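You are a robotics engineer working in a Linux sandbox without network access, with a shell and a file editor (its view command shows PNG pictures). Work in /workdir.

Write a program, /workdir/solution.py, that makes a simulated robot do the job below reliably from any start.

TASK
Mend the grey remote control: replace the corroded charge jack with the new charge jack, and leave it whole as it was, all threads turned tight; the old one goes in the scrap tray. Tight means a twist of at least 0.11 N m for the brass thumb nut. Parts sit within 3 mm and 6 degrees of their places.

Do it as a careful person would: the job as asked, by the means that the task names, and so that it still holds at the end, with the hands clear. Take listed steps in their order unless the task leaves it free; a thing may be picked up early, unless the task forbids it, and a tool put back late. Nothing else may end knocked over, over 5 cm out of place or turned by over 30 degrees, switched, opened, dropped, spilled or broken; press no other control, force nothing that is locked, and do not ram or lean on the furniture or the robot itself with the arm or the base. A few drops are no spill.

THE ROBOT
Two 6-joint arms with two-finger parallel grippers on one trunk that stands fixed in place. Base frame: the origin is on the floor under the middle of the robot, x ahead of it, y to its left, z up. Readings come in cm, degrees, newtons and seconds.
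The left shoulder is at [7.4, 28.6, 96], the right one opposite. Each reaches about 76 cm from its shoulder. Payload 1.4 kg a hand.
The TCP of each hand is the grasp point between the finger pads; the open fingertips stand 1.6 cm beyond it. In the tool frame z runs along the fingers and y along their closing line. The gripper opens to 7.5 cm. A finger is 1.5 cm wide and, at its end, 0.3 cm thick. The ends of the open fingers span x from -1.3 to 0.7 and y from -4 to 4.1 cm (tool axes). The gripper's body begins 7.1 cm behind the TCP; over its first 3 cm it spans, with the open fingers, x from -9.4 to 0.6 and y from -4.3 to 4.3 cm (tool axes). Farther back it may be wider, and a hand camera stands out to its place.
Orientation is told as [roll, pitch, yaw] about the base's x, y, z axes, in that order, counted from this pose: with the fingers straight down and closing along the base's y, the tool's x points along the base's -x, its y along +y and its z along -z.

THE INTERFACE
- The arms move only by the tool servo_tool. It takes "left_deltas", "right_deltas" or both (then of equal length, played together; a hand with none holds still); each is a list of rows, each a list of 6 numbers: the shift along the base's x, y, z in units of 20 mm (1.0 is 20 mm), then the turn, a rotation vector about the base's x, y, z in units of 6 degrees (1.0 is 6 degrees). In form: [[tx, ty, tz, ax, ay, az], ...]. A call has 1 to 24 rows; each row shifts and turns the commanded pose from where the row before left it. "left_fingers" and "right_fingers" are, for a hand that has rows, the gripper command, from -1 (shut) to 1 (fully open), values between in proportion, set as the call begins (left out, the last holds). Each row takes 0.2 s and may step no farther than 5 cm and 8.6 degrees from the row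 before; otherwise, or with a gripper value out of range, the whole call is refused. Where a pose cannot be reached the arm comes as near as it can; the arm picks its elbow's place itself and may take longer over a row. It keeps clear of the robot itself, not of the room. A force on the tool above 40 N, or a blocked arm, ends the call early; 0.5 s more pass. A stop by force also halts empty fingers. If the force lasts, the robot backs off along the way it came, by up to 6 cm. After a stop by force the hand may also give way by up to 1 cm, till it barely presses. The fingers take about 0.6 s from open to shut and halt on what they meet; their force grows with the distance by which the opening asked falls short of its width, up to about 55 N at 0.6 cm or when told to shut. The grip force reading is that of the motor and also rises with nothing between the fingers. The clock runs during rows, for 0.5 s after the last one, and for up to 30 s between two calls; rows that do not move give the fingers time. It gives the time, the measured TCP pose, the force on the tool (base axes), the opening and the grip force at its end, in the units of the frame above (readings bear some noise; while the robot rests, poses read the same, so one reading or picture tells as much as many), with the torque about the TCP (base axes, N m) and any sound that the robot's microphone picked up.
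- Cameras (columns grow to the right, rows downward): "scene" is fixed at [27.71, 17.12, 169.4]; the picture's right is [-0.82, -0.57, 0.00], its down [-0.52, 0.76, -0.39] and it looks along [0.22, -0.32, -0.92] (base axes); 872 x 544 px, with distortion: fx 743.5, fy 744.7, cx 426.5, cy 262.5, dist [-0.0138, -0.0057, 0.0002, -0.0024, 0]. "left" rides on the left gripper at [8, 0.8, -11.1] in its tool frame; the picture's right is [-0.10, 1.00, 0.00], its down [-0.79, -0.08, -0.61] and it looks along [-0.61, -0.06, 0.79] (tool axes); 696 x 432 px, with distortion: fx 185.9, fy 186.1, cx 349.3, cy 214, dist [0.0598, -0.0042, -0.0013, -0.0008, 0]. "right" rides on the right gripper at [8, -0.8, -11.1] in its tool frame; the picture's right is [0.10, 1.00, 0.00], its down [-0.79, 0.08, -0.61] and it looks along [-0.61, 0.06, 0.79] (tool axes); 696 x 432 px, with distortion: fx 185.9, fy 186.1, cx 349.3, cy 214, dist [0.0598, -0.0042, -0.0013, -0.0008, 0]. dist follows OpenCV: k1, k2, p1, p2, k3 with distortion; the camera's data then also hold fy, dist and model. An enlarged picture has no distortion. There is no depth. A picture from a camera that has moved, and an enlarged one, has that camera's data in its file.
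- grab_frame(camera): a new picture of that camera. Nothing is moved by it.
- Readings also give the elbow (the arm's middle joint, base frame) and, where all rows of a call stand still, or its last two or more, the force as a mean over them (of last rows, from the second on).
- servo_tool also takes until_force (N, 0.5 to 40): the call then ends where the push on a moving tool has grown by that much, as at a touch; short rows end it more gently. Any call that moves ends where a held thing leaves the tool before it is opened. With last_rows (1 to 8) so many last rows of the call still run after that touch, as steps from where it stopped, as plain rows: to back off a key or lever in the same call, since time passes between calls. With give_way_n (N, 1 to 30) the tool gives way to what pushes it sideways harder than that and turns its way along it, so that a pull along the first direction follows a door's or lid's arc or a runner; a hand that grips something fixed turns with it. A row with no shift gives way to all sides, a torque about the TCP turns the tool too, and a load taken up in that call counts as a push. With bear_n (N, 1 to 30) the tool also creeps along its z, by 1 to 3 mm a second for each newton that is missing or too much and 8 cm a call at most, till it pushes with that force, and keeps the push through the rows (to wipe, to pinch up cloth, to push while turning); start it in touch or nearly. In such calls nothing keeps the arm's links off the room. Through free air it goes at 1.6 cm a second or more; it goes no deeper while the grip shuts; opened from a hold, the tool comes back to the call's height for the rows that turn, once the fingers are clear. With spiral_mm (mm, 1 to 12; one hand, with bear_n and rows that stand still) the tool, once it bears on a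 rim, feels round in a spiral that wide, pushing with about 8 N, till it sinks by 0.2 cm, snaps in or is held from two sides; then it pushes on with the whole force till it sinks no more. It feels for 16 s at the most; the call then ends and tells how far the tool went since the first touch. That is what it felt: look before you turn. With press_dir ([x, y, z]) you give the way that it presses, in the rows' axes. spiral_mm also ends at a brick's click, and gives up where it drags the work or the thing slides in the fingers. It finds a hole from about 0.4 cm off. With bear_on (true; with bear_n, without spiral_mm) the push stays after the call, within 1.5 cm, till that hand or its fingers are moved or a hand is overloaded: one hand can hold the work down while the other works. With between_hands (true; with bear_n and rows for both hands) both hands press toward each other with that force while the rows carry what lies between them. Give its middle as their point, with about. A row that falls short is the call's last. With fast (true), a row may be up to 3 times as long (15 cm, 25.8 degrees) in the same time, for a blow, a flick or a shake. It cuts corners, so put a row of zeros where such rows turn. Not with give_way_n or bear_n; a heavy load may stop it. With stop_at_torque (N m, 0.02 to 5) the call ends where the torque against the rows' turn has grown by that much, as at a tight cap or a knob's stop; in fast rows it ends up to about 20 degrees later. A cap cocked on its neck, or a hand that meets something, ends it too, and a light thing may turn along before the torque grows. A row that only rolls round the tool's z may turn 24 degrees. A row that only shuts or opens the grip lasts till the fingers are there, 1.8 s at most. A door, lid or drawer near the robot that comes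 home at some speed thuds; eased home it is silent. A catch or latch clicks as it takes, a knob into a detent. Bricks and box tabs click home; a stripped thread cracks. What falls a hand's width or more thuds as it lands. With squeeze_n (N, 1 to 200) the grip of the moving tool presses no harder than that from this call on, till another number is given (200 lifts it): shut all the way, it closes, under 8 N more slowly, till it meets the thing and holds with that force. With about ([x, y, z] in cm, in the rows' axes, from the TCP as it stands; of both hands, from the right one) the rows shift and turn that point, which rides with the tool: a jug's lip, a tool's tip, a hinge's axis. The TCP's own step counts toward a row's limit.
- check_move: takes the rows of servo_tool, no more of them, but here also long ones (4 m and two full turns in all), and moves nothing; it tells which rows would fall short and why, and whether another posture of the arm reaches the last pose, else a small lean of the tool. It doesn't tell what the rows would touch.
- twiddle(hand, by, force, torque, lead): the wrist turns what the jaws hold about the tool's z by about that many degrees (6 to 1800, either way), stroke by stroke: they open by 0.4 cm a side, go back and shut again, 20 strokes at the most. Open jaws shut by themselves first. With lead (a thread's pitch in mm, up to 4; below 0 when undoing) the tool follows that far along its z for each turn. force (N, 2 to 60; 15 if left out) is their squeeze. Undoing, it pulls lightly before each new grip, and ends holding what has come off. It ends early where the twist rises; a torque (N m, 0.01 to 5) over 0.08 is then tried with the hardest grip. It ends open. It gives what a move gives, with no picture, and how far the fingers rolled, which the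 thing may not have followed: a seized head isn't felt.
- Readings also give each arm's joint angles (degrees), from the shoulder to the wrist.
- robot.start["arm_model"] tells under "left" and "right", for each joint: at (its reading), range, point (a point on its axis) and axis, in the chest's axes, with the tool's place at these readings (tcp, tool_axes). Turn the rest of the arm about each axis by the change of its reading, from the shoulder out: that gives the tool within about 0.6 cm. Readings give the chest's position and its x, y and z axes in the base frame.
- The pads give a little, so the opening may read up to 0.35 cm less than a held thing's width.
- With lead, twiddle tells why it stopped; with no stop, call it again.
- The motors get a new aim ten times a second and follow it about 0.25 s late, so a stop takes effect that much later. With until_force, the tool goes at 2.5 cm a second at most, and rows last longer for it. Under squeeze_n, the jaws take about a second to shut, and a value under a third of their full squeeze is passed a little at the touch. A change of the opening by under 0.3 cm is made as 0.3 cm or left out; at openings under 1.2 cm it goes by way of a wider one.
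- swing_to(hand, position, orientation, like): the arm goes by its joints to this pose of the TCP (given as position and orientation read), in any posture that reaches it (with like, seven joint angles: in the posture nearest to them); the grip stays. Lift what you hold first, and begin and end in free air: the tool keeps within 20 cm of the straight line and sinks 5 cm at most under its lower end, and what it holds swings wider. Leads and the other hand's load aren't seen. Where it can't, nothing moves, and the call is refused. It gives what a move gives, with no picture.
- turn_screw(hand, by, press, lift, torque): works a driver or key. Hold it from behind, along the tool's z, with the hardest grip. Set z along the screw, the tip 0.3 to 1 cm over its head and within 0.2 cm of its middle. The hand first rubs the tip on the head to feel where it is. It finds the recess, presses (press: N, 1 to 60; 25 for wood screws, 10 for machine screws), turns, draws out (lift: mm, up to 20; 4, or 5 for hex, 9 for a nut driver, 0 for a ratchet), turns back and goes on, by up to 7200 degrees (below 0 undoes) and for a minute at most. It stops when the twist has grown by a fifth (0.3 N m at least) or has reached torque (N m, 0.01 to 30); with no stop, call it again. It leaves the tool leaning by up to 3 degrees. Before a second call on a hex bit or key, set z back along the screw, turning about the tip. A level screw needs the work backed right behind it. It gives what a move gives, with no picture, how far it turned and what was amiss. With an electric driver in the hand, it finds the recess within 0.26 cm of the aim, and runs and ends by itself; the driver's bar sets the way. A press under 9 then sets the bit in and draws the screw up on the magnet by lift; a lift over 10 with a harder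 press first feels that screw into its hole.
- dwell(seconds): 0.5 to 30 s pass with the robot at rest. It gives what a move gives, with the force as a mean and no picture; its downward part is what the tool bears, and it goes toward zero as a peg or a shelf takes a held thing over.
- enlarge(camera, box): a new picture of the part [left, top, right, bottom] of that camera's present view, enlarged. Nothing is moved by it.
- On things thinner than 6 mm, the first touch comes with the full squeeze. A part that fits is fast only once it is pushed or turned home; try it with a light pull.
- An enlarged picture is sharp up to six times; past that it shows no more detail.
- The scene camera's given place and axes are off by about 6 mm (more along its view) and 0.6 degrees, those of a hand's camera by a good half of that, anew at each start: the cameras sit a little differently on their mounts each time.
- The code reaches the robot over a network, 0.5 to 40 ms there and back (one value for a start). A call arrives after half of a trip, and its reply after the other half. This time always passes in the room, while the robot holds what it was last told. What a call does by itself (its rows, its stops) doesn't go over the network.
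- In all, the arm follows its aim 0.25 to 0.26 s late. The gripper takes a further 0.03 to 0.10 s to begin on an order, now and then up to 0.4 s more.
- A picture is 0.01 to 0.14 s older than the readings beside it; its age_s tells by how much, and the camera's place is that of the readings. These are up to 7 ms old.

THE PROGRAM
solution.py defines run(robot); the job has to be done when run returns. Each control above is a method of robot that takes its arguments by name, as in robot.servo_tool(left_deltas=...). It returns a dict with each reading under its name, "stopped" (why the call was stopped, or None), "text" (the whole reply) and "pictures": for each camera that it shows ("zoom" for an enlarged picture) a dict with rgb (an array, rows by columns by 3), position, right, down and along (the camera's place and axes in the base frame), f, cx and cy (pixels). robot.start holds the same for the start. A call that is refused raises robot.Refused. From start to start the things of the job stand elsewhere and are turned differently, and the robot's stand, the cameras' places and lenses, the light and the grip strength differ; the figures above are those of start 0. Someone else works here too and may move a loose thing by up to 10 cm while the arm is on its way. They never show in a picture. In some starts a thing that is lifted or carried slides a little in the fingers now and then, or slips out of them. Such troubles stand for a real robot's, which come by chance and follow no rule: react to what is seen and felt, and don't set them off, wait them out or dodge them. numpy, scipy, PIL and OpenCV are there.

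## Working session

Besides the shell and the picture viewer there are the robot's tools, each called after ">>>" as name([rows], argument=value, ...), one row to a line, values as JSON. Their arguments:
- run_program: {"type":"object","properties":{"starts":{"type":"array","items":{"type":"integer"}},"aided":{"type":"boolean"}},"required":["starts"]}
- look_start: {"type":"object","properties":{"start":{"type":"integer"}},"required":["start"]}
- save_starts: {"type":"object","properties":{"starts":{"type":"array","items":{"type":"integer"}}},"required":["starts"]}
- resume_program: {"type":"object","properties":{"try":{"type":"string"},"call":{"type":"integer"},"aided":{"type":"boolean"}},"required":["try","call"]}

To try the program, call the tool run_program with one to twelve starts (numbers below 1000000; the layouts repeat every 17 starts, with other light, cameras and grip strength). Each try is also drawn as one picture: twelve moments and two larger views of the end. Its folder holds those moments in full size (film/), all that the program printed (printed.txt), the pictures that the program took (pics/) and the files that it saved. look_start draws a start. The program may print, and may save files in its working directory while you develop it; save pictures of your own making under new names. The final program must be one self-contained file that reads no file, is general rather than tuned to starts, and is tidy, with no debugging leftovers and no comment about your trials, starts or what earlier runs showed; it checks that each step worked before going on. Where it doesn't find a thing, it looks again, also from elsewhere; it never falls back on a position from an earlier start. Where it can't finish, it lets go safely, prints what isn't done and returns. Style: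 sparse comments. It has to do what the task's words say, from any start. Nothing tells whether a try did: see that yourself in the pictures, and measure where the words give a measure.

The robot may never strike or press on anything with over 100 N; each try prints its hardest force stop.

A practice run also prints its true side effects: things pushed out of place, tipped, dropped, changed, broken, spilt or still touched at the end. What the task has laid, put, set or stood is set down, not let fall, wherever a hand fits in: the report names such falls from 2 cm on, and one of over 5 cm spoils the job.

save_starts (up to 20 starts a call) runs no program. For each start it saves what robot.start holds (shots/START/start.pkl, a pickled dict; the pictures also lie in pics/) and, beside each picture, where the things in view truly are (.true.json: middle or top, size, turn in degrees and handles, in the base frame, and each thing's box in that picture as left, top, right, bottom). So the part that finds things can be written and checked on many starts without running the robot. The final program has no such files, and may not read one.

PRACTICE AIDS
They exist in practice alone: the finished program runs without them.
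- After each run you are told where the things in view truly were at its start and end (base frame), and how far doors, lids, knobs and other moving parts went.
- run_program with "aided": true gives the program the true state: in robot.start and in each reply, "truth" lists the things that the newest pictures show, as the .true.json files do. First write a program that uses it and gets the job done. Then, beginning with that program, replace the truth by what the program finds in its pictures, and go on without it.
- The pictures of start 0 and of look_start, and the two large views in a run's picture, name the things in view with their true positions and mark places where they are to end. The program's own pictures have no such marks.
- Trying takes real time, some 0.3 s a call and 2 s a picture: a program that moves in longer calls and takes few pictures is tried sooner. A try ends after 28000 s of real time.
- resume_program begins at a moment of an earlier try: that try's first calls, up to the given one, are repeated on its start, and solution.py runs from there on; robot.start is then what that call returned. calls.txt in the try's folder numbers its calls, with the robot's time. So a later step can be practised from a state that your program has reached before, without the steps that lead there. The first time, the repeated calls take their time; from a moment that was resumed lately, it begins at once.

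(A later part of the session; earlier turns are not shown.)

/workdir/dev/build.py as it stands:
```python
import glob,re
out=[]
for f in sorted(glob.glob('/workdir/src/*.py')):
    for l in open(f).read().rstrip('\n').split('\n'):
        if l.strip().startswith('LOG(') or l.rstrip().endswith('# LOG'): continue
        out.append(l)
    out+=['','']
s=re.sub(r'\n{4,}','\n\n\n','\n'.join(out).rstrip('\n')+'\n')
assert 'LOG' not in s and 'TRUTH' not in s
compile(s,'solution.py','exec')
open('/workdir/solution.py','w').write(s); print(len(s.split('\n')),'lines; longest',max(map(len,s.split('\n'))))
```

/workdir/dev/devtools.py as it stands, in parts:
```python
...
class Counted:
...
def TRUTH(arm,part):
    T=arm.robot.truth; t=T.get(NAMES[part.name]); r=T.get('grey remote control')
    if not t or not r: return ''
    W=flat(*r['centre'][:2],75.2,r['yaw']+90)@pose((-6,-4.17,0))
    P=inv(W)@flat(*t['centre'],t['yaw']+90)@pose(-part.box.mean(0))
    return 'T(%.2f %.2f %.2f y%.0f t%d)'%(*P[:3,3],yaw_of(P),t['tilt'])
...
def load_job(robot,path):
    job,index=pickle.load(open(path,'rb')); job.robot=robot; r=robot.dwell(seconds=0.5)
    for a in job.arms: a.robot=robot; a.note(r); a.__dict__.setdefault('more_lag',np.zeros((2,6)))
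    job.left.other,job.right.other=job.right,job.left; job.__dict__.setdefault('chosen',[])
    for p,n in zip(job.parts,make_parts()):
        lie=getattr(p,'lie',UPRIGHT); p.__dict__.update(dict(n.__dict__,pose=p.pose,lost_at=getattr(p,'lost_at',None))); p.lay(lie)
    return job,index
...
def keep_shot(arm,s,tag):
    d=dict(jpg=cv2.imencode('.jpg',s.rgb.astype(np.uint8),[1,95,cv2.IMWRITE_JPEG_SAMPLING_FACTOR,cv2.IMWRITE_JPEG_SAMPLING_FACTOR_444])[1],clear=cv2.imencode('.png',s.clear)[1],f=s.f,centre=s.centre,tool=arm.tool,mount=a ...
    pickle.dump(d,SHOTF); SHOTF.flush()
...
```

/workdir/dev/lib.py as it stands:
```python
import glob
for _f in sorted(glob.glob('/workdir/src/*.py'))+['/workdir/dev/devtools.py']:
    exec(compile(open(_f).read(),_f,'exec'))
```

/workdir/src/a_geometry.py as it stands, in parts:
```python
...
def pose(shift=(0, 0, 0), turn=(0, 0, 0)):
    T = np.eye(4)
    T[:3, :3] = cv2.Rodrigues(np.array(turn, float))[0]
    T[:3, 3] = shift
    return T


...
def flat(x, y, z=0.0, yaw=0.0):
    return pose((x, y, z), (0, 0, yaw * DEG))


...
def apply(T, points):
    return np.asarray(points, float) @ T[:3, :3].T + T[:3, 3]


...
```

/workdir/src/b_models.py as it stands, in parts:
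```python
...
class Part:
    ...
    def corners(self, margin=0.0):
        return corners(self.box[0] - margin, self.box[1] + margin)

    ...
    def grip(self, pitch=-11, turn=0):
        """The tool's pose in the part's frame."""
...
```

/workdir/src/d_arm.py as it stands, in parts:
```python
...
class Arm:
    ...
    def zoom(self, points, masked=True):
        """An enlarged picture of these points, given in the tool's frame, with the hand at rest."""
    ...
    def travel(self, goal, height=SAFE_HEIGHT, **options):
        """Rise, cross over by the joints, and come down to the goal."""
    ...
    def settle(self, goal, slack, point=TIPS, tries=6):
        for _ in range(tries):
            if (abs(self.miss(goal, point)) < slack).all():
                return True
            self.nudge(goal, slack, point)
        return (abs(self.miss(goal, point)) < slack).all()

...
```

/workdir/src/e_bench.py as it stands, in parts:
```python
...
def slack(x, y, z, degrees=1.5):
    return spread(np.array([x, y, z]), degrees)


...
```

View /tmp/k.png

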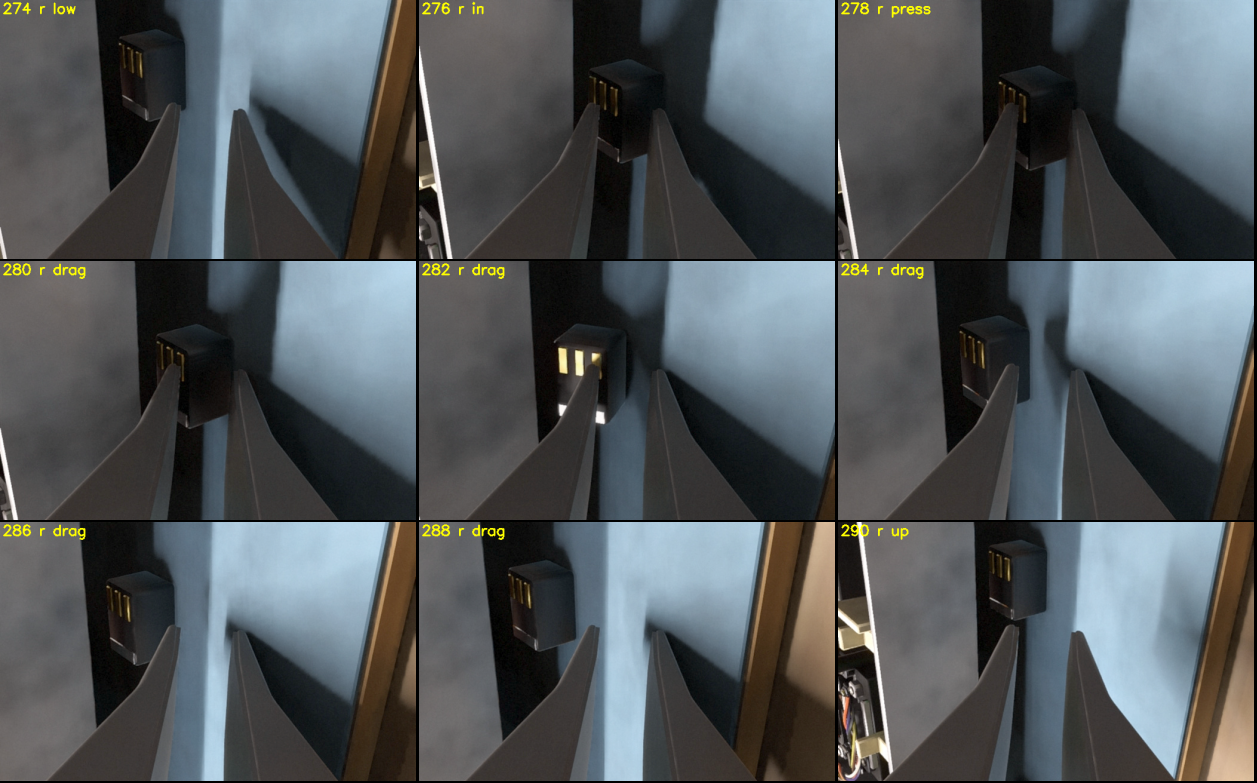

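```bash
cd /workdir && cat > solution.py <<'EOF'
import sys; sys.path.insert(0,'/workdir/dev')
from lib import *
def run(robot):
    robot=Counted(robot,263); job,_=load_job(robot,'/workdir/runs/049_start9/job263.pkl'); arm=job.use(job.right)
    w=1.6; P=np.array([0,-w/2,1.55])
    at=lambda x,z: flat(-2.65+x,2.2,z,85)@pose(turn=(-47*DEG,0,0))@FINGERS_DOWN@pose(-P)
    def show(tag):
        keep_shot(arm,arm.zoom(corners((-2,-3,-1),(2,3,4))),tag); print(tag,apply(arm.tool,P)+(2.65,0,0),'%.2f'%apply(arm.tool,P*(1,-1,1))[2],arm.width,TRUTH(arm,job.new))
    arm.travel(at(-2.5,9),opening=w); print(arm.fix())
    arm.go(at(-2.5,2)); arm.settle(at(-2.5,1.65),slack(.3,.3,.12,3))
    arm.go(at(0.7,1.65),0.4)
    arm.go(at(0.7,1.4),0.3); show('press')
    arm.grip(0,squeeze_n=4); show('pinch')
    try:
      for x in (-.5,-2):
        arm.go(at(x,1.4),0.3); show('drag')
    except Trouble as e: print(e)
    arm.grip(1.5);arm.go(at(-4,4)); show('up')
EOF
```

```text
(no output)
```

>>> resume_program(try="049_start9", call=263, aided=true)

```text
start 9: the program ran to its end; ended at 487 s after 22 calls; force stops 0; side effects: none; picture: runs/058_start9/film.png
truly, at the start (base frame, cm): yellow battery pack middle [41.9, 8.0, 81.5], turned -90.0 degrees; red pack clamp middle [41.9, 1.7, 82.4], turned -90.0 degrees; new charge jack middle [36.9, 10.7, 75.9], turned -84.0 degrees; brass thumb nut middle [41.9, -0.4, 83.2], turned -90.0 degrees; scrap tray top [44.9, 26.5, 75.6], turned 45.0 degrees; grey remote control middle [47.9, 3.8, 79.4], turned -90.0 degrees; scrap tray middle [44.9, 26.5, 76.1], turned 45.0 degrees; repair board middle [47.5, 1.8, 76.2], turned -90.0 degrees
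truly, at the end (base frame, cm): yellow battery pack middle [34.8, 23.7, 76.6], turned -89.0 degrees; red pack clamp middle [37.7, -17.5, 76.1], turned -90.0 degrees; new charge jack middle [40.3, 1.8, 75.9], turned -95.0 degrees; brass thumb nut middle [45.6, -15.6, 75.9], turned -67.0 degrees; corroded charge jack middle [44.6, 25.8, 76.3], turned -90.0 degrees; scrap tray top [44.9, 26.6, 75.6], turned 45.0 degrees; grey remote control middle [47.9, 3.9, 79.4], turned -90.0 degrees; repair board middle [47.5, 1.9, 76.2], turned -90.0 degrees; scrap tray middle [44.9, 26.6, 76.1], turned 45.0 degrees; brown carton right bottom flap middle [55.2, 59.5, 74.4], turned to -0.0 degrees (shut 90.0, open 0.0); repair leaflet middle [76.9, -0.5, 87.3], turned -87.0 degrees; brown carton back bottom flap middle [54.8, 62.5, 75.1], turned to 0.0 degrees (shut 90.0, open 0.0)
truly, parts that move: brown carton right bottom flap turns from 90 (shut) to 0 (open) degrees: -0 at the start, -0 to -0 on the way, -0 at the end; brown carton back bottom flap turns from 90 (shut) to 0 (open) degrees: 0 at the start, 0 to 0 on the way, 0 at the end
True
press [0.54 2.2  1.33] 0.16 1.6 T(-2.10 2.17 0.00 y2 t0)
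pinch [0.79 2.24 1.79] 0.60 0.0 T(-1.60 2.07 0.00 y-5 t0)
drag [-0.52  2.17  1.37] 0.20 0.0 T(-1.60 2.07 0.00 y-5 t0)
drag [-1.94  2.13  1.43] 0.26 0.0 T(-1.60 2.07 0.00 y-5 t0)
up [-4.07  2.21  4.06] 2.89 1.51 T(-1.60 2.07 0.00 y-5 t0)
```

```bash
cd /workdir && cat > solution.py <<'EOF'
import sys; sys.path.insert(0,'/workdir/dev')
from lib import *
def run(robot):
    nine=robot.start['clock']>440 and robot.start['left_grip_width']<3.45
    robot=Counted(robot,263); job,_=load_job(robot,'/workdir/runs/049_start9/job263.pkl' if nine else '/workdir/runs/049_start5/job265.pkl'); arm=job.use(job.right)
    w=0.8; P=np.array([0,-w/2,1.55])
    face=flat(-2.05,2.17,0,2)@flat(-0.75,0,0,-5) if nine else flat(-2.3,2.57,0,36)@flat(-1.1,0,0,-20)
    at=lambda x,z: face@flat(x,0,z,90)@pose(turn=(-52*DEG,0,0))@FINGERS_DOWN@pose(-P)
    def show(tag):
        keep_shot(arm,arm.zoom(corners((-3,-5,-1),(3,3,5))),tag); print(tag,apply(inv(face)@arm.tool,P),'%.2f'%apply(arm.tool,P*(1,-1,1))[2],arm.width,TRUTH(arm,job.new))
    arm.travel(at(-2.5,9),opening=w); print(nine,arm.fix())
    arm.go(at(-2.5,2)); arm.settle(at(-2.5,1.7),slack(.3,.3,.12,3)); show('low')
    arm.go(at(0.55,1.7),0.4); show('in')
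    arm.go(at(0.5,1.4),0.3,force=(0,0,-1)); show('press')
    for x,z in ((-0.6,1.35),(-1.2,1.0),(-2.5,0.9)):
        arm.go(at(x,z),0.3,force=(0,0,-1)); show('drag')
    arm.go(at(-4,4)); show('up')
EOF
```

```text
(no output)
```

>>> resume_program(try="049_start9", call=263, aided=true)

```text
start 9: the program ran to its end; ended at 487 s after 25 calls; force stops 0; side effects: none; picture: runs/059_start9/film.png
truly, at the start (base frame, cm): yellow battery pack middle [41.9, 8.0, 81.5], turned -90.0 degrees; red pack clamp middle [41.9, 1.7, 82.4], turned -90.0 degrees; new charge jack middle [36.9, 10.7, 75.9], turned -84.0 degrees; brass thumb nut middle [41.9, -0.4, 83.2], turned -90.0 degrees; scrap tray top [44.9, 26.5, 75.6], turned 45.0 degrees; grey remote control middle [47.9, 3.8, 79.4], turned -90.0 degrees; scrap tray middle [44.9, 26.5, 76.1], turned 45.0 degrees; repair board middle [47.5, 1.8, 76.2], turned -90.0 degrees
truly, at the end (base frame, cm): yellow battery pack middle [34.7, 23.7, 76.6], turned -89.0 degrees; red pack clamp middle [37.7, -17.5, 76.1], turned -90.0 degrees; new charge jack middle [39.8, 1.9, 75.9], turned -88.0 degrees; brass thumb nut middle [45.6, -15.6, 75.9], turned -67.0 degrees; corroded charge jack middle [44.6, 25.8, 76.3], turned -90.0 degrees; scrap tray top [44.9, 26.6, 75.6], turned 45.0 degrees; grey remote control middle [47.8, 3.9, 79.4], turned -90.0 degrees; repair board middle [47.5, 1.9, 76.2], turned -90.0 degrees; scrap tray middle [44.9, 26.6, 76.1], turned 45.0 degrees; brown carton right bottom flap middle [55.2, 59.5, 74.4], turned to -0.0 degrees (shut 90.0, open 0.0); repair leaflet middle [76.9, -0.5, 87.3], turned -87.0 degrees; brown carton back bottom flap middle [54.8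, 62.5, 75.1], turned to 0.0 degrees (shut 90.0, open 0.0)
truly, parts that move: brown carton right bottom flap turns from 90 (shut) to 0 (open) degrees: -0 at the start, -0 to -0 on the way, -0 at the end; brown carton back bottom flap turns from 90 (shut) to 0 (open) degrees: 0 at the start, 0 to 0 on the way, 0 at the end
True True
low [-2.41 -0.07  1.76] 1.13 0.81 T(-2.00 2.17 0.00 y2 t0)
in [0.49 0.19 1.7 ] 1.06 0.81 T(-2.00 2.17 0.00 y1 t0)
press [ 0.46 -0.09  1.29] 0.66 0.81 T(-2.00 2.17 0.00 y1 t0)
drag [-0.77 -0.29  1.09] 0.47 0.81 T(-2.00 2.17 0.00 y2 t0)
drag [-1.25 -0.38  0.82] 0.19 0.81 T(-2.00 2.17 0.00 y2 t0)
drag [-2.5  -0.34  0.82] 0.19 0.81 T(-2.00 2.17 0.00 y2 t0)
up [-3.96 -0.12  4.  ] 3.37 0.81 T(-2.00 2.17 0.00 y2 t0)
```

>>> resume_program(try="049_start5", call=265, aided=true)

```text
start 5: the program ran to its end; ended at 475 s after 23 calls; force stops 0; side effects: none; picture: runs/060_start5/film.png
truly, at the start (base frame, cm): yellow battery pack middle [46.9, -7.0, 81.5], turned -90.0 degrees; red pack clamp middle [46.9, -13.3, 82.4], turned -90.0 degrees; new charge jack middle [41.2, -3.4, 75.9], turned -146.0 degrees; brass thumb nut middle [46.9, -15.4, 83.2], turned -90.0 degrees; scrap tray top [54.9, 10.0, 75.6], turned -103.0 degrees; grey remote control middle [52.9, -11.2, 79.4], turned -90.0 degrees; repair board middle [52.5, -13.2, 76.2], turned -90.0 degrees; scrap tray middle [54.9, 10.0, 76.1], turned -103.0 degrees
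truly, at the end (base frame, cm): yellow battery pack middle [40.0, 8.6, 76.6], turned -90.0 degrees; red pack clamp middle [43.1, -32.4, 76.1], turned -90.0 degrees; new charge jack middle [44.8, -12.5, 75.9], turned -154.0 degrees; brass thumb nut middle [50.9, -30.5, 75.9], turned 49.0 degrees; corroded charge jack middle [54.9, 10.1, 76.3], turned -90.0 degrees; scrap tray top [54.9, 10.0, 75.6], turned -103.0 degrees; grey remote control middle [52.8, -11.2, 79.4], turned -90.0 degrees; repair board middle [52.5, -13.2, 76.2], turned -90.0 degrees; scrap tray middle [54.9, 10.0, 76.1], turned -103.0 degrees; brown carton right bottom flap middle [60.2, 44.5, 74.4], turned to -0.0 degrees (shut 90.0, open 0.0); brown carton back bottom flap middle [59.8, 47.5, 75.1], turned to 0.0 degrees (shut 90.0, open 0.0)
truly, parts that move: brown carton right bottom flap turns from 90 (shut) to 0 (open) degrees: -0 at the start, -0 to -0 on the way, -0 at the end; brown carton back bottom flap turns from 90 (shut) to 0 (open) degrees: 0 at the start, 0 to 0 on the way, 0 at the end; brown carton right wall turns from 90 (shut) to 0 (open) degrees: 2 at the start, 2 to 2 on the way, 2 at the end; brown carton back wall turns from 90 (shut) to 0 (open) degrees: 178 at the start, 178 to 178 on the way, 178 at the end; brown carton right top flap turns from 90 (shut) to 0 (open) degrees: -0 at the start, -0 to -0 on the way, -0 at the end; brown carton back top flap turns from 90 (shut) to 0 (open) degrees: 0 at the start, 0 to 0 on the way, 0 at the end
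False True
low [-2.5  -0.02  1.75] 1.13 0.8 T(-2.30 2.57 0.00 y-54 t0)
in [0.66 0.21 1.74] 1.11 0.8 T(-2.00 2.87 0.00 y-64 t0)
press [0.4  0.05 1.35] 0.72 0.82 T(-2.00 2.87 0.00 y-64 t0)
drag [-0.98 -0.12  0.98] 0.36 0.8 T(-2.00 2.87 0.00 y-64 t0)
drag [-1.31 -0.06  0.83] 0.20 0.8 T(-2.00 2.87 0.00 y-64 t0)
drag [-2.83 -0.08  0.82] 0.19 0.8 T(-2.00 2.87 0.00 y-64 t0)
up [-4.07 -0.09  4.01] 3.38 0.8 T(-2.00 2.87 0.00 y-64 t0)
```

```bash
cd /workdir && python dev/build.py && wc -l src/*.py solution.py && cat src/a_geometry.py src/b_models.py
```

```text
1666 lines; longest 128
    91 src/a_geometry.py
   207 src/b_models.py
   167 src/c_vision.py
   409 src/d_arm.py
   373 src/e_bench.py
   443 src/f_job.py
  1665 solution.py
  3355 total
"""Replace the charge jack of the grey remote control.

Lengths are in cm. The work frame has its origin on the mat under the clamp's stud, with y
along the battery pack and z up. The arms' readings are too coarse for the fits, so each hand
camera finds its own pose from the remote's edges and the hands are steered by that.
"""
import contextlib
import itertools

import cv2
import numpy as np
from scipy.ndimage import gaussian_filter1d
from scipy.spatial.transform import Rotation
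from scipy.special import log_ndtr

DEG = np.pi / 180
FINGERS_DOWN = np.diag([-1.0, 1.0, -1.0, 1.0])
TIPS = np.array([0, 0, 1.6])
inv = np.linalg.inv
norm = np.linalg.norm


class Trouble(Exception):
    pass


class Jolt(Trouble):
    """A move was stopped by force."""


# ---------------------------------------------------------------- poses

def pose(shift=(0, 0, 0), turn=(0, 0, 0)):
    T = np.eye(4)
    T[:3, :3] = cv2.Rodrigues(np.array(turn, float))[0]
    T[:3, 3] = shift
    return T


def frame(place, axes):
    return pose(place, Rotation.from_matrix(np.transpose(axes)).as_rotvec())


def turn_of(T):
    return Rotation.from_matrix(T[:3, :3]).as_rotvec()


def flat(x, y, z=0.0, yaw=0.0):
    return pose((x, y, z), (0, 0, yaw * DEG))


def yaw_of(T):
    return np.arctan2(-T[0, 1], T[1, 1]) / DEG


def hand_at(x, y, z, yaw, pitch=0.0):
    """Tool pose with the fingertips at x, y, z; pitch below 0 leans the wrist toward the camera."""
    return flat(x, y, z, yaw) @ pose(turn=(0, pitch * DEG, 0)) @ FINGERS_DOWN @ pose(-TIPS)


def raised(T, height):
    return pose((0, 0, height)) @ T


def turned(T, turn, about):
    return pose(about, turn) @ pose(-np.asarray(about)) @ T


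def apply(T, points):
    return np.asarray(points, float) @ T[:3, :3].T + T[:3, 3]


def gap(T, goal):
    """Shift and turn that take T to goal, in the outer frame's axes."""
    return np.r_[goal[:3, 3] - T[:3, 3], turn_of(goal @ inv(T))]


def advanced(T, step):
    moved = pose(turn=step[3:]) @ T
    moved[:3, 3] = T[:3, 3] + step[:3]
    return moved


def spread(shift, degrees):
    return np.r_[np.ones(3) * shift, np.ones(3) * degrees * DEG]


def corners(low, high):
    return np.array(list(itertools.product(*zip(low, high))), float)


# ---------------------------------------------------------------- shapes
# An edge sample holds: point, tangent, normal of the face it bounds, normal of a neighbouring
# face that must be turned away for it to show, and the colour mix that rises into the face.

LIGHT, DARK, GREEN = (0.33, 0.34, 0.33), (-0.33, -0.34, -0.33), (-1, 2.2, -1.5)
WARM, RED, YELLOW, GOLD, WHITE = (1, 0, -0.5), (1, -1, 0), (0.5, 0.5, -1), (1, 0.3, -0.5), (0, 0, 1)
UP, DOWN, ANY = (0, 0, 1), (0, 0, -1), (0, 0, 0)


def line(a, b, colour, face=UP, away=ANY, step=0.15, margin=0.1):
    a, b = np.array(a, float), np.array(b, float)
    length = norm(b - a)
    along = (b - a) / length
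    places = np.linspace(margin, length - margin, max(2, int((length - 2 * margin) / step)))
    return np.array([[a + s * along, along, face, away, colour] for s in places])


def patch(x0, x1, y0, y1, z, colour, **spacing):
    ring = [(x0, y0, z), (x1, y0, z), (x1, y1, z), (x0, y1, z)]
    return np.concatenate([line(ring[i - 1], ring[i], colour, **spacing) for i in range(4)])


def prism(ring, z0, z1, colour, **spacing):
    """The outline of an upright convex body."""
    low, high = (np.c_[ring, np.full(len(ring), z)] for z in (z0, z1))
    sides = np.cross(np.roll(low, -1, 0) - low, UP)
    sides /= norm(sides, axis=1, keepdims=True)
    runs = []
    for i in range(len(ring)):
        for a, b, left, right in ((high[i - 1], high[i], UP, sides[i - 1]),
                                  (low[i - 1], low[i], sides[i - 1], DOWN),
                                  (low[i], high[i], sides[i - 1], sides[i])):
            runs += [line(a, b, colour, left, right, **spacing), line(b, a, colour, right, left, **spacing)]
    return np.concatenate(runs)


def block(low, high, colour, **spacing):
    (x0, y0, z0), (x1, y1, z1) = low, high
    return prism([(x0, y0), (x1, y0), (x1, y1), (x0, y1)], z0, z1, colour, **spacing)


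def circle(radius, count):
    angles = np.arange(count) * 2 * np.pi / count
    return radius * np.c_[np.cos(angles), np.sin(angles)]


def disc(x, y, z, radius, colour, count=12):
    return np.array([[(x + radius * c, y + radius * s, z), (-s, c, 0), UP, ANY, colour]
                     for c, s in circle(1, count)])


def carried(T, edges):
    out = edges.copy()
    out[:, :4] = edges[:, :4] @ T[:3, :3].T
    out[:, 0] += T[:3, 3]
    return out


REMOTE_EDGES = np.concatenate([
    patch(-2.37, 12.53, -5.018, 13.369, 6.057, DARK, step=0.3, margin=1.0),
    block((2.31, 1.095, 6.73), (11.65, 7.165, 6.87), WARM, step=0.3, margin=0.05),
    patch(4.082, 6.483, 5.858, 6.765, 6.9, LIGHT),
    patch(4.065, 6.292, 5.262, 5.698, 6.9, LIGHT),
    patch(7.92, 8.477, 8.432, 10.886, 5.47, LIGHT, step=0.2),
    patch(5.139, 5.671, 8.39, 10.743, 5.47, LIGHT, step=0.2),
    patch(7.922, 8.472, -2.639, -0.165, 5.47, LIGHT, step=0.2),
    patch(5.127, 5.671, -2.691, -0.308, 5.47, LIGHT, step=0.2)])

# One finger's outline as its camera sees it; y is counted from the pad.
FINGER = np.array([(-2.305, 0.025, -0.53), (-0.535, 0, 1.487), (0.503, 0.021, 1.578),
                   (0.6, 0.267, 1.6), (0.608, 0.763, -1.214), (0.65, 1.888, -3.966),
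                   (0.7, 3.4, -7.3), (-9.4, 0.1, -7.3)])


def finger_outlines(width):
    return [(FINGER + (0, width / 2, 0)) * (1, side, 1) for side in (1, -1)]


def finger_edges(width):
    plus, minus = finger_outlines(width)
    runs = [*zip(plus[1:6], plus[:5]), *zip(minus[:5], minus[1:6])]
    return np.concatenate([line(a, b, DARK, (0.6, 0, -0.8), step=min(0.12, norm(b - a) / 15),
                                margin=max(0.08, 0.15 * norm(b - a))) for a, b in runs])


def hand_points(width):
    """Points on the outside of the hand, its camera and its wrist."""
    runs = [(outline[i - 1], outline[i], 0.6) for outline in finger_outlines(width) for i in range(len(FINGER))]
    for box in (((-9.4, -4.8, -12), (0.7, 4.8, -7.1)), ((0, -2.5, -14), (10, 2.5, -9.3)),
                ((-8, -3.5, -25), (-0.8, 3.5, -12))):
        runs += [(a, b, 0.9) for a, b in itertools.combinations(corners(*box), 2) if (a != b).sum() == 1]
    return np.concatenate([np.linspace(a, b, int(norm(b - a) / step) + 2) for a, b, step in runs])


def clearance(points, boxes):
    least = np.inf
    for place, low, high in boxes:
        local = apply(inv(place), points)
        outside = np.maximum(np.subtract(low, local), local - high)
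        least = min(least, (norm(np.maximum(outside, 0), axis=1) + np.minimum(outside.max(1), 0)).min())
    return least


BENCH_HEIGHT = 75.2
MAT, MAT_THICKNESS = np.array([(-9.4, -26.6), (20.6, 30.9)]), 1.2
REMOTE_BOXES = [(np.eye(4), *box) for box in (
    ((-2.65, -5.3, 0), (12.8, 13.65, 6.1)), ((1.9, -4, 6), (12, 12.3, 7.2)), ((2.3, 1, 7), (11.7, 7.2, 8.2)),
    ((12.8, -4, 1), (14.7, 12.5, 6)), ((-0.3, -0.3, 6), (0.3, 0.3, 8.3)),
    *(((x, y, 0), (x + 3, y + 3, 3.3)) for x in (-3.6, 10.75) for y in (-6.25, 11.6)))]
KEEP_OUT = [(np.eye(4), *box) for box in (
    ((23, -60, 0), (60, 60, 35)), ((6, 37.5, 0), (60, 60, 5)), ((8, -60, 0), (60, -30, 7)))]
TRUNK = (-30, -22, 0), (14.8, 22, 130)  # in the base frame


def over_mat(place):
    """How far inside the mat's edge each of these places is."""
    place = np.asarray(place)[..., :2]
    return np.minimum(place - MAT[0], MAT[1] - place).min(-1)


UPRIGHT, SIDES, ENDS = (0, 0), [(0, 90), (0, -90)], [(90, 0), (-90, 0)]


class Part:
    """A loose thing. Its frame lies on its underside, turned like the work frame when it is seated.

    It is made of blocks, the first of which is gripped. A lie tells by how many degrees it
    is tipped about x and y.
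    """

    def __init__(self, name, blocks, edges, falls=(), seat=None, hold=(0, 0.35), yaw=90, weight=0.0):
        self.name, self.hold, self.yaw, self.weight = name, hold, yaw, weight
        self.solid, self.drawing = np.concatenate([corners(*block) for block in blocks]), edges
        self.core = np.subtract(blocks[0][1], blocks[0][0])
        self.long = self.core[1] > 5
        self.lies = [UPRIGHT, *falls]
        self.seat = None if seat is None else pose(seat)
        self.pose = self.lost_at = None
        self.lay(UPRIGHT)

    def lay(self, lie):
        about_x, about_y = np.radians(lie)
        tipped = pose(turn=(about_x, 0, 0)) @ pose(turn=(0, about_y, 0)) @ pose((0, 0, -self.core[2] / 2))
        self.tipped = raised(tipped, -apply(tipped, self.solid)[:, 2].min())
        self.points, self.marked = apply(self.tipped, self.solid), carried(self.tipped, self.drawing)
        self.box = np.array([self.points.min(0), self.points.max(0)])
        self.size = self.box[1] - self.box[0]
        self.lie, self.tumbled = lie, lie != UPRIGHT
        self.round = "nut" in self.name and not self.tumbled
        # Marks that were out of sight may be on any face, so a tumbled part is followed by its outline.
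        self.edges = self.marked[self.marked[:, 3].any(1)] if self.tumbled else self.marked

    def lose(self, place):
        self.pose, self.lost_at = None, place[:3, 3]

    def corners(self, margin=0.0):
        return corners(self.box[0] - margin, self.box[1] + margin)

    def across(self, grip):
        return self.core[0] if self.round else round(abs(grip[:3, 1] @ self.tipped[:3, :3]) @ self.core, 2)

    def grip(self, pitch=-11, turn=0):
        """The tool's pose in the part's frame."""
        y, z = self.hold
        if self.tumbled:
            centre = apply(self.tipped, (0, y, self.core[2] / 2))
            depth = 0.8 - abs(self.tipped[2, [0, 2]]) @ self.core[[0, 2]] / 2 if self.long else 0.2
            return hand_at(*centre, self.yaw + turn, pitch) @ pose((0, 0, depth))
        if "jack" in self.name:  # the leaning fingers must pass the case's end wall
            y = min(0, 0.27 + 2.2 * np.tan(pitch * DEG)) * (turn == 0)
        return hand_at(0, y, z + 0.6 * abs(np.sin(pitch * DEG)), self.yaw + turn, pitch)

    def tipping(self, grip):
        """How to hold the tumbled part on the mat so that it settles on its next face, or None."""
        axis = -np.sign((0, self.lie[1], 0) if self.lie[1] else (self.lie[0], 0, 0))
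        hand = hand_points(self.across(grip) + 0.6)
        for degrees in (90, 80, 70, 60) if self.long else (90, 80, 70):
            T = pose(turn=axis * degrees * DEG)
            T = raised(T, -apply(T, self.points)[:, 2].min())
            if (apply(T @ grip, hand)[:, 2] > np.where(hand[:, 2] > -7, -0.2, 0.3 if self.long else 1.2)).all():
                return T
        return None


def make_parts():
    nut = [prism(circle(0.88, 20), 0.03, 1.37, YELLOW, margin=0.07),
           disc(0, 0, 1.4, 0.86, ANY, 20), disc(0, 0, 1.4, 0.31, DARK)]
    nut += [carried(pose((0, 0, 1.4), (np.pi, 0, 0)), edges) for edges in nut[1:]]
    base = block((-0.9, -2.8, 0), (0.9, 2.75, 1), RED, margin=0.3)
    tongue = block((-0.9, 2.35, 1.4), (0.9, 7, 1.75), RED, margin=0.2)
    clamp = [base[base[:, 0, 1] < 1.8], tongue[tongue[:, 0, 1] > 3],
             disc(0, -2, 1, 0.25, (-1, 0, 0)), disc(0, 0, 1, 0.3, (-1, 0, 0))]
    pack = [block((-1.38, -4.95, 0.05), (1.38, 4.95, 2.71), YELLOW, step=0.3, margin=0.5),
            patch(-0.807, 0.807, 0.52, 4.54, 2.81, WHITE, step=0.2)]
    jack_body, jack_fit = [((-0.75, -1.1, 0), (0.75, 1.1, 1.4))], ((0, 12.25, 3.3), (0, 0.6), -90)
    jack = lambda colour, step: block((-0.72, -1.075, 0), (0.72, 1.075, 1.33), colour, step=step, margin=0.2)
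    marks = [patch(-0.645, 0.645, 0.63, 0.972, 1.4, LIGHT),
             *(patch(x - 0.1, x + 0.1, -0.975, -0.315, 1.4, GOLD, margin=0.06) for x in (-0.45, 0, 0.45))]
    tray = block((-3.45, -4.45, 0.1), (3.45, 4.45, 1.8), WARM, step=0.3, margin=0.9)
    return (Part("thumb nut", [((-0.9, -0.9, 0), (0.9, 0.9, 1.4))], np.concatenate(nut), SIDES[:1], (0, 0, 7.3)),
            Part("pack clamp", [((-0.9, -2.8, 0), (0.9, 2.75, 1)), ((-0.9, 2.35, 1.4), (0.9, 7, 1.75))],
                 np.concatenate(clamp), [*SIDES, (8, 180)], (0, 0, 6.3), (0.8, 0.35)),
            Part("battery pack", [((-1.4, -5, 0), (1.4, 5, 2.8))], np.concatenate(pack), SIDES,
                 (0, 8.3, 4.9), (0, 1.3), -90, weight=2.0),
            Part("corroded jack", jack_body, jack(GREEN, 0.1), ENDS[:1], *jack_fit),
            Part("new jack", jack_body, np.concatenate([jack(DARK, 0.25), *marks]), SIDES + ENDS, *jack_fit),
            Part("scrap tray", [((-3.5, -4.5, 0), (3.5, 4.5, 1.8))], tray))
```

```bash
cd /workdir && cat src/c_vision.py
```

```text
# ---------------------------------------------------------------- vision

class Shot:
    """A picture; points are given to it in the camera's frame."""

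    def __init__(self, picture):
        self.rgb = np.asarray(picture["rgb"], np.float32)
        self.f = picture["f"]
        self.centre = np.array([picture["cx"], picture["cy"]])
        self.k1, self.k2 = picture.get("dist", (0, 0))[:2]
        self.given = frame(picture["position"], [picture[k] for k in ("right", "down", "along")])
        self.size = np.array(self.rgb.shape[1::-1])
        self.clear = np.ones(self.rgb.shape[:2], np.uint8)

    def pixels(self, points):
        ray = points[..., :2] / np.maximum(points[..., 2:], 0.05)
        r2 = np.minimum((ray ** 2).sum(-1, keepdims=True), 6)
        return self.f * ray * (1 + self.k1 * r2 + self.k2 * r2 ** 2) + self.centre

    def hide(self, points, hull=True, border=2):
        outline = np.clip(self.pixels(points), -9000, 9000).round().astype(np.int32)
        outline = cv2.convexHull(outline) if hull else outline
        cv2.fillPoly(self.clear, [outline], 0)
        cv2.polylines(self.clear, [outline], True, 0, 2 * border)

    def shows(self, uv):
        inside = ((uv > 3) & (uv < self.size - 4)).all(-1)
        at = np.where(inside[..., None], uv, 0).round().astype(int)
        return inside & (self.clear[at[..., 1], at[..., 0]] > 0)

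    @staticmethod
    def facing(edges):
        return ((edges[:, 2] * edges[:, 0]).sum(1) < 0) & ((edges[:, 3] * edges[:, 0]).sum(1) >= 0)

    def share_shown(self, edges):
        return self.visible(edges)[0].sum() / self.facing(edges).sum()

    def visible(self, edges):
        """The samples that should show, with their pixels and inward normals."""
        uv = self.pixels(edges[:, 0])
        keep = self.facing(edges) & self.shows(uv) & (edges[:, 0, 2] > 1)
        along = self.pixels(edges[keep, 0] + 0.01 * edges[keep, 1]) - uv[keep]
        along /= norm(along, axis=1, keepdims=True) + 1e-12
        return keep, uv[keep], along[:, ::-1] * (1, -1)

    def offsets(self, uv, normals, colours, reach):
        """Distance along each normal to the nearest strong edge of the right colour."""
        s = np.arange(-reach - 2, reach + 2.01, 0.5)
        profile = 0
        for aside in (-1, 0, 1):
            start = uv + aside * normals[:, ::-1] * (1, -1)
            at = (start[:, None] + normals[:, None] * s[:, None]).astype(np.float32)
            profile = profile + cv2.remap(self.rgb, at[..., 0], at[..., 1], cv2.INTER_LINEAR,
                                          borderMode=cv2.BORDER_REPLICATE) / 3
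        change = 2 * gaussian_filter1d(profile, 1.6, axis=1, order=1, mode="nearest")
        slope = np.where(colours.any(1)[:, None], np.einsum("nsc,nc->ns", change, colours), norm(change, axis=2) / 2)
        middle = slope[:, 1:-1]
        peak = (middle >= slope[:, :-2]) & (middle > slope[:, 2:]) & (abs(s[1:-1]) <= reach)
        score = np.where(peak, middle, 0) * np.exp(-0.5 * (s[1:-1] / reach) ** 2)
        rows, k = np.arange(len(uv)), score.argmax(1) + 1
        a, b, c = slope[rows, k - 1], slope[rows, k], slope[rows, k + 1]
        found = score.max(1) > 2.5
        return np.where(found, s[k] + 0.25 * (a - c) / np.minimum(a - 2 * b + c, -1e-6), 0), found

    def best_shifts(self, guesses, radius, coarse):
        """For each set of edge samples: how well it matches at best, and that shift in pixels."""
        small = cv2.GaussianBlur(np.sqrt(self.rgb + 10), (0, 0), 0.9 * coarse)[::coarse, ::coarse]
        r = int(np.ceil(radius / coarse))
        slopes = np.pad(np.array(np.gradient(small, axis=(1, 0))), ((0, 0), (r, r + 1), (r, r + 1), (0, 0)))
        fields = {}
        for edges in guesses:
            keep, uv, normals = self.visible(edges)
            total = np.zeros((2 * r + 1, 2 * r + 1), np.float32)
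            for (u, v), n, colour in zip((uv / coarse).round().astype(int), normals.astype(np.float32),
                                         map(tuple, edges[keep, 4])):
                if colour not in fields:
                    field = slopes @ np.float32(colour)
                    fields[colour] = field / (norm(field, axis=0) + 0.25)
                window = fields[colour][:, v:v + 2 * r + 1, u:u + 2 * r + 1]
                total += np.maximum(n[0] * window[0] + n[1] * window[1], 0) ** 2
            place = np.unravel_index(total.argmax(), total.shape)
            yield total.max() / (len(uv) + 10), (np.array(place[::-1]) - r) * float(coarse)

    def fit(self, view, edges, doubt, shift, coarse):
        """Pull an edge model with the pose `view` onto the picture, starting `shift` pixels aside."""
        D, matched = np.eye(4), None
        for reach in [0, *(coarse * np.array([4, 3, 3, 2.5, 2, 1.5, 1, 1, 0.75]))]:
            T = view @ D
            seen = carried(T, edges)
            keep, uv, normals = self.visible(seen)
            if keep.sum() < 8:
                return D, 0.0, 0
            if reach:
                offset, found = self.offsets(uv, normals, seen[keep, 4], reach)
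                weight = found / (1 + (offset / max(0.3 * coarse, reach / 3)) ** 2) ** 2
                matched = found & (abs(offset) < coarse / 2)
            else:
                offset, weight = normals @ shift, np.ones(len(uv))
            points = seen[keep, 0]
            pull = np.c_[normals, -(normals * points[:, :2]).sum(1) / points[:, 2]]
            pull = (pull * self.f / points[:, 2:]) @ T[:3, :3]
            J = np.c_[pull, np.cross(edges[keep, 0], pull)]
            weight = weight * (2 / coarse) ** 2
            step = np.linalg.solve(J.T @ (J * weight[:, None]) + np.diag(doubt ** -2.0),
                                   J.T @ (weight * offset) - gap(np.eye(4), D) / doubt ** 2)
            D = D @ pose(step[:3], step[3:])
        return D, matched.mean(), matched.sum()

    def match(self, view, edges, doubt, radius, guesses=(np.eye(4),), coarse=2):
        """Correct the pose `view` of an edge model; doubt is its uncertainty in its own axes.

        Gives the correction, the share of the visible samples that match, and their number.
        """
        thinned = edges[::1 + self.visible(carried(view, edges))[0].sum() // 200]
        starts = zip(self.best_shifts([carried(view @ g, thinned) for g in guesses], radius, coarse), guesses)
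        fits = []
        for (_, shift), guess in sorted(starts, key=lambda start: -start[0][0])[:4]:
            D, share, count = self.fit(view @ guess, edges, doubt, shift, coarse)
            fits.append((guess @ D, share, count))
        return max(fits, key=lambda found: found[1] * found[2] / (found[2] + 10))

    def colours(self, points):
        """The colours at these points, and whether each of them shows."""
        uv = self.pixels(points).astype(np.float32)
        smooth = cv2.GaussianBlur(self.rgb, (0, 0), 0.8)
        return cv2.remap(smooth, uv[..., 0], uv[..., 1], cv2.INTER_LINEAR), self.shows(uv) & (points[..., 2] > 1)


def grid(low, high, z, step):
    x, y = np.meshgrid(*(np.arange(a, b, step) for a, b in zip(low, high)))
    return np.dstack([x, y, np.full(x.shape, z)])


def blobs(mask, places, thin=3):
    """The places of each connected patch of a mask."""
    mask = cv2.morphologyEx(mask.astype(np.uint8), cv2.MORPH_OPEN, np.ones((thin, thin), np.uint8))
    count, labels = cv2.connectedComponents(mask)
    return [places[labels == label] for label in range(1, count)]


def tints(rgb):
    """How much redder than green, and how much greener than blue, whatever the brightness."""
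    logs = np.log(rgb + 8)
    return logs[..., 0] - logs[..., 1], logs[..., 1] - logs[..., 2]


def spot_remote(shot, height):
    """The work frame that best explains a red clamp, a yellow pack and a dark case on the blue mat."""
    step, half = 0.35, 17.5
    places = grid((5, -55), (85, 55), height + 7, step)
    rgb, shown = shot.colours(apply(inv(shot.given), places))
    (redder, greener), light = tints(rgb), rgb.max(-1) / np.percentile(shot.rgb.max(-1), 80)
    signs = [(redder > 0.3) & (greener < 0.45 * redder) & (light > 0.3),
             (greener > 0.5) & (redder < 0.45 * greener) & (light > 0.3),
             (redder + greener < -0.15) & (light > 0.25), light < 0.5]
    middle, best = pose((5.1, 4.2, 0)), (-np.inf, None)
    for yaw in range(-180, 180, 4):
        local = apply(middle @ flat(0, 0, 0, -yaw), grid((-half, -half), (half, half), 0, step))
        within = lambda x, y, dx, dy: (abs(local[..., :2] - (x, y)) < (dx, dy)).all(-1) * np.float32(1)
        areas = (within(0, 2.1, 0.9, 4.9), within(0, 8.3, 1.4, 5),
                 within(5.1, 4.2, 12, 14) - within(5.1, 4.2, 8.5, 10.5), within(7.2, 4.2, 5.2, 9))
        score = np.prod([cv2.matchTemplate(np.float32(np.where(shown, sign, 0.1)), area / area.sum(), cv2.TM_CCORR)
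                         + 0.02 for sign, area in zip(signs, areas)], axis=0)
        v, u = np.unravel_index(score.argmax(), score.shape)
        if score.max() ** 0.25 > best[0]:
            best = (score.max() ** 0.25, flat(*(places[v, u, :2] + half), height, yaw) @ inv(middle))
    return best
```

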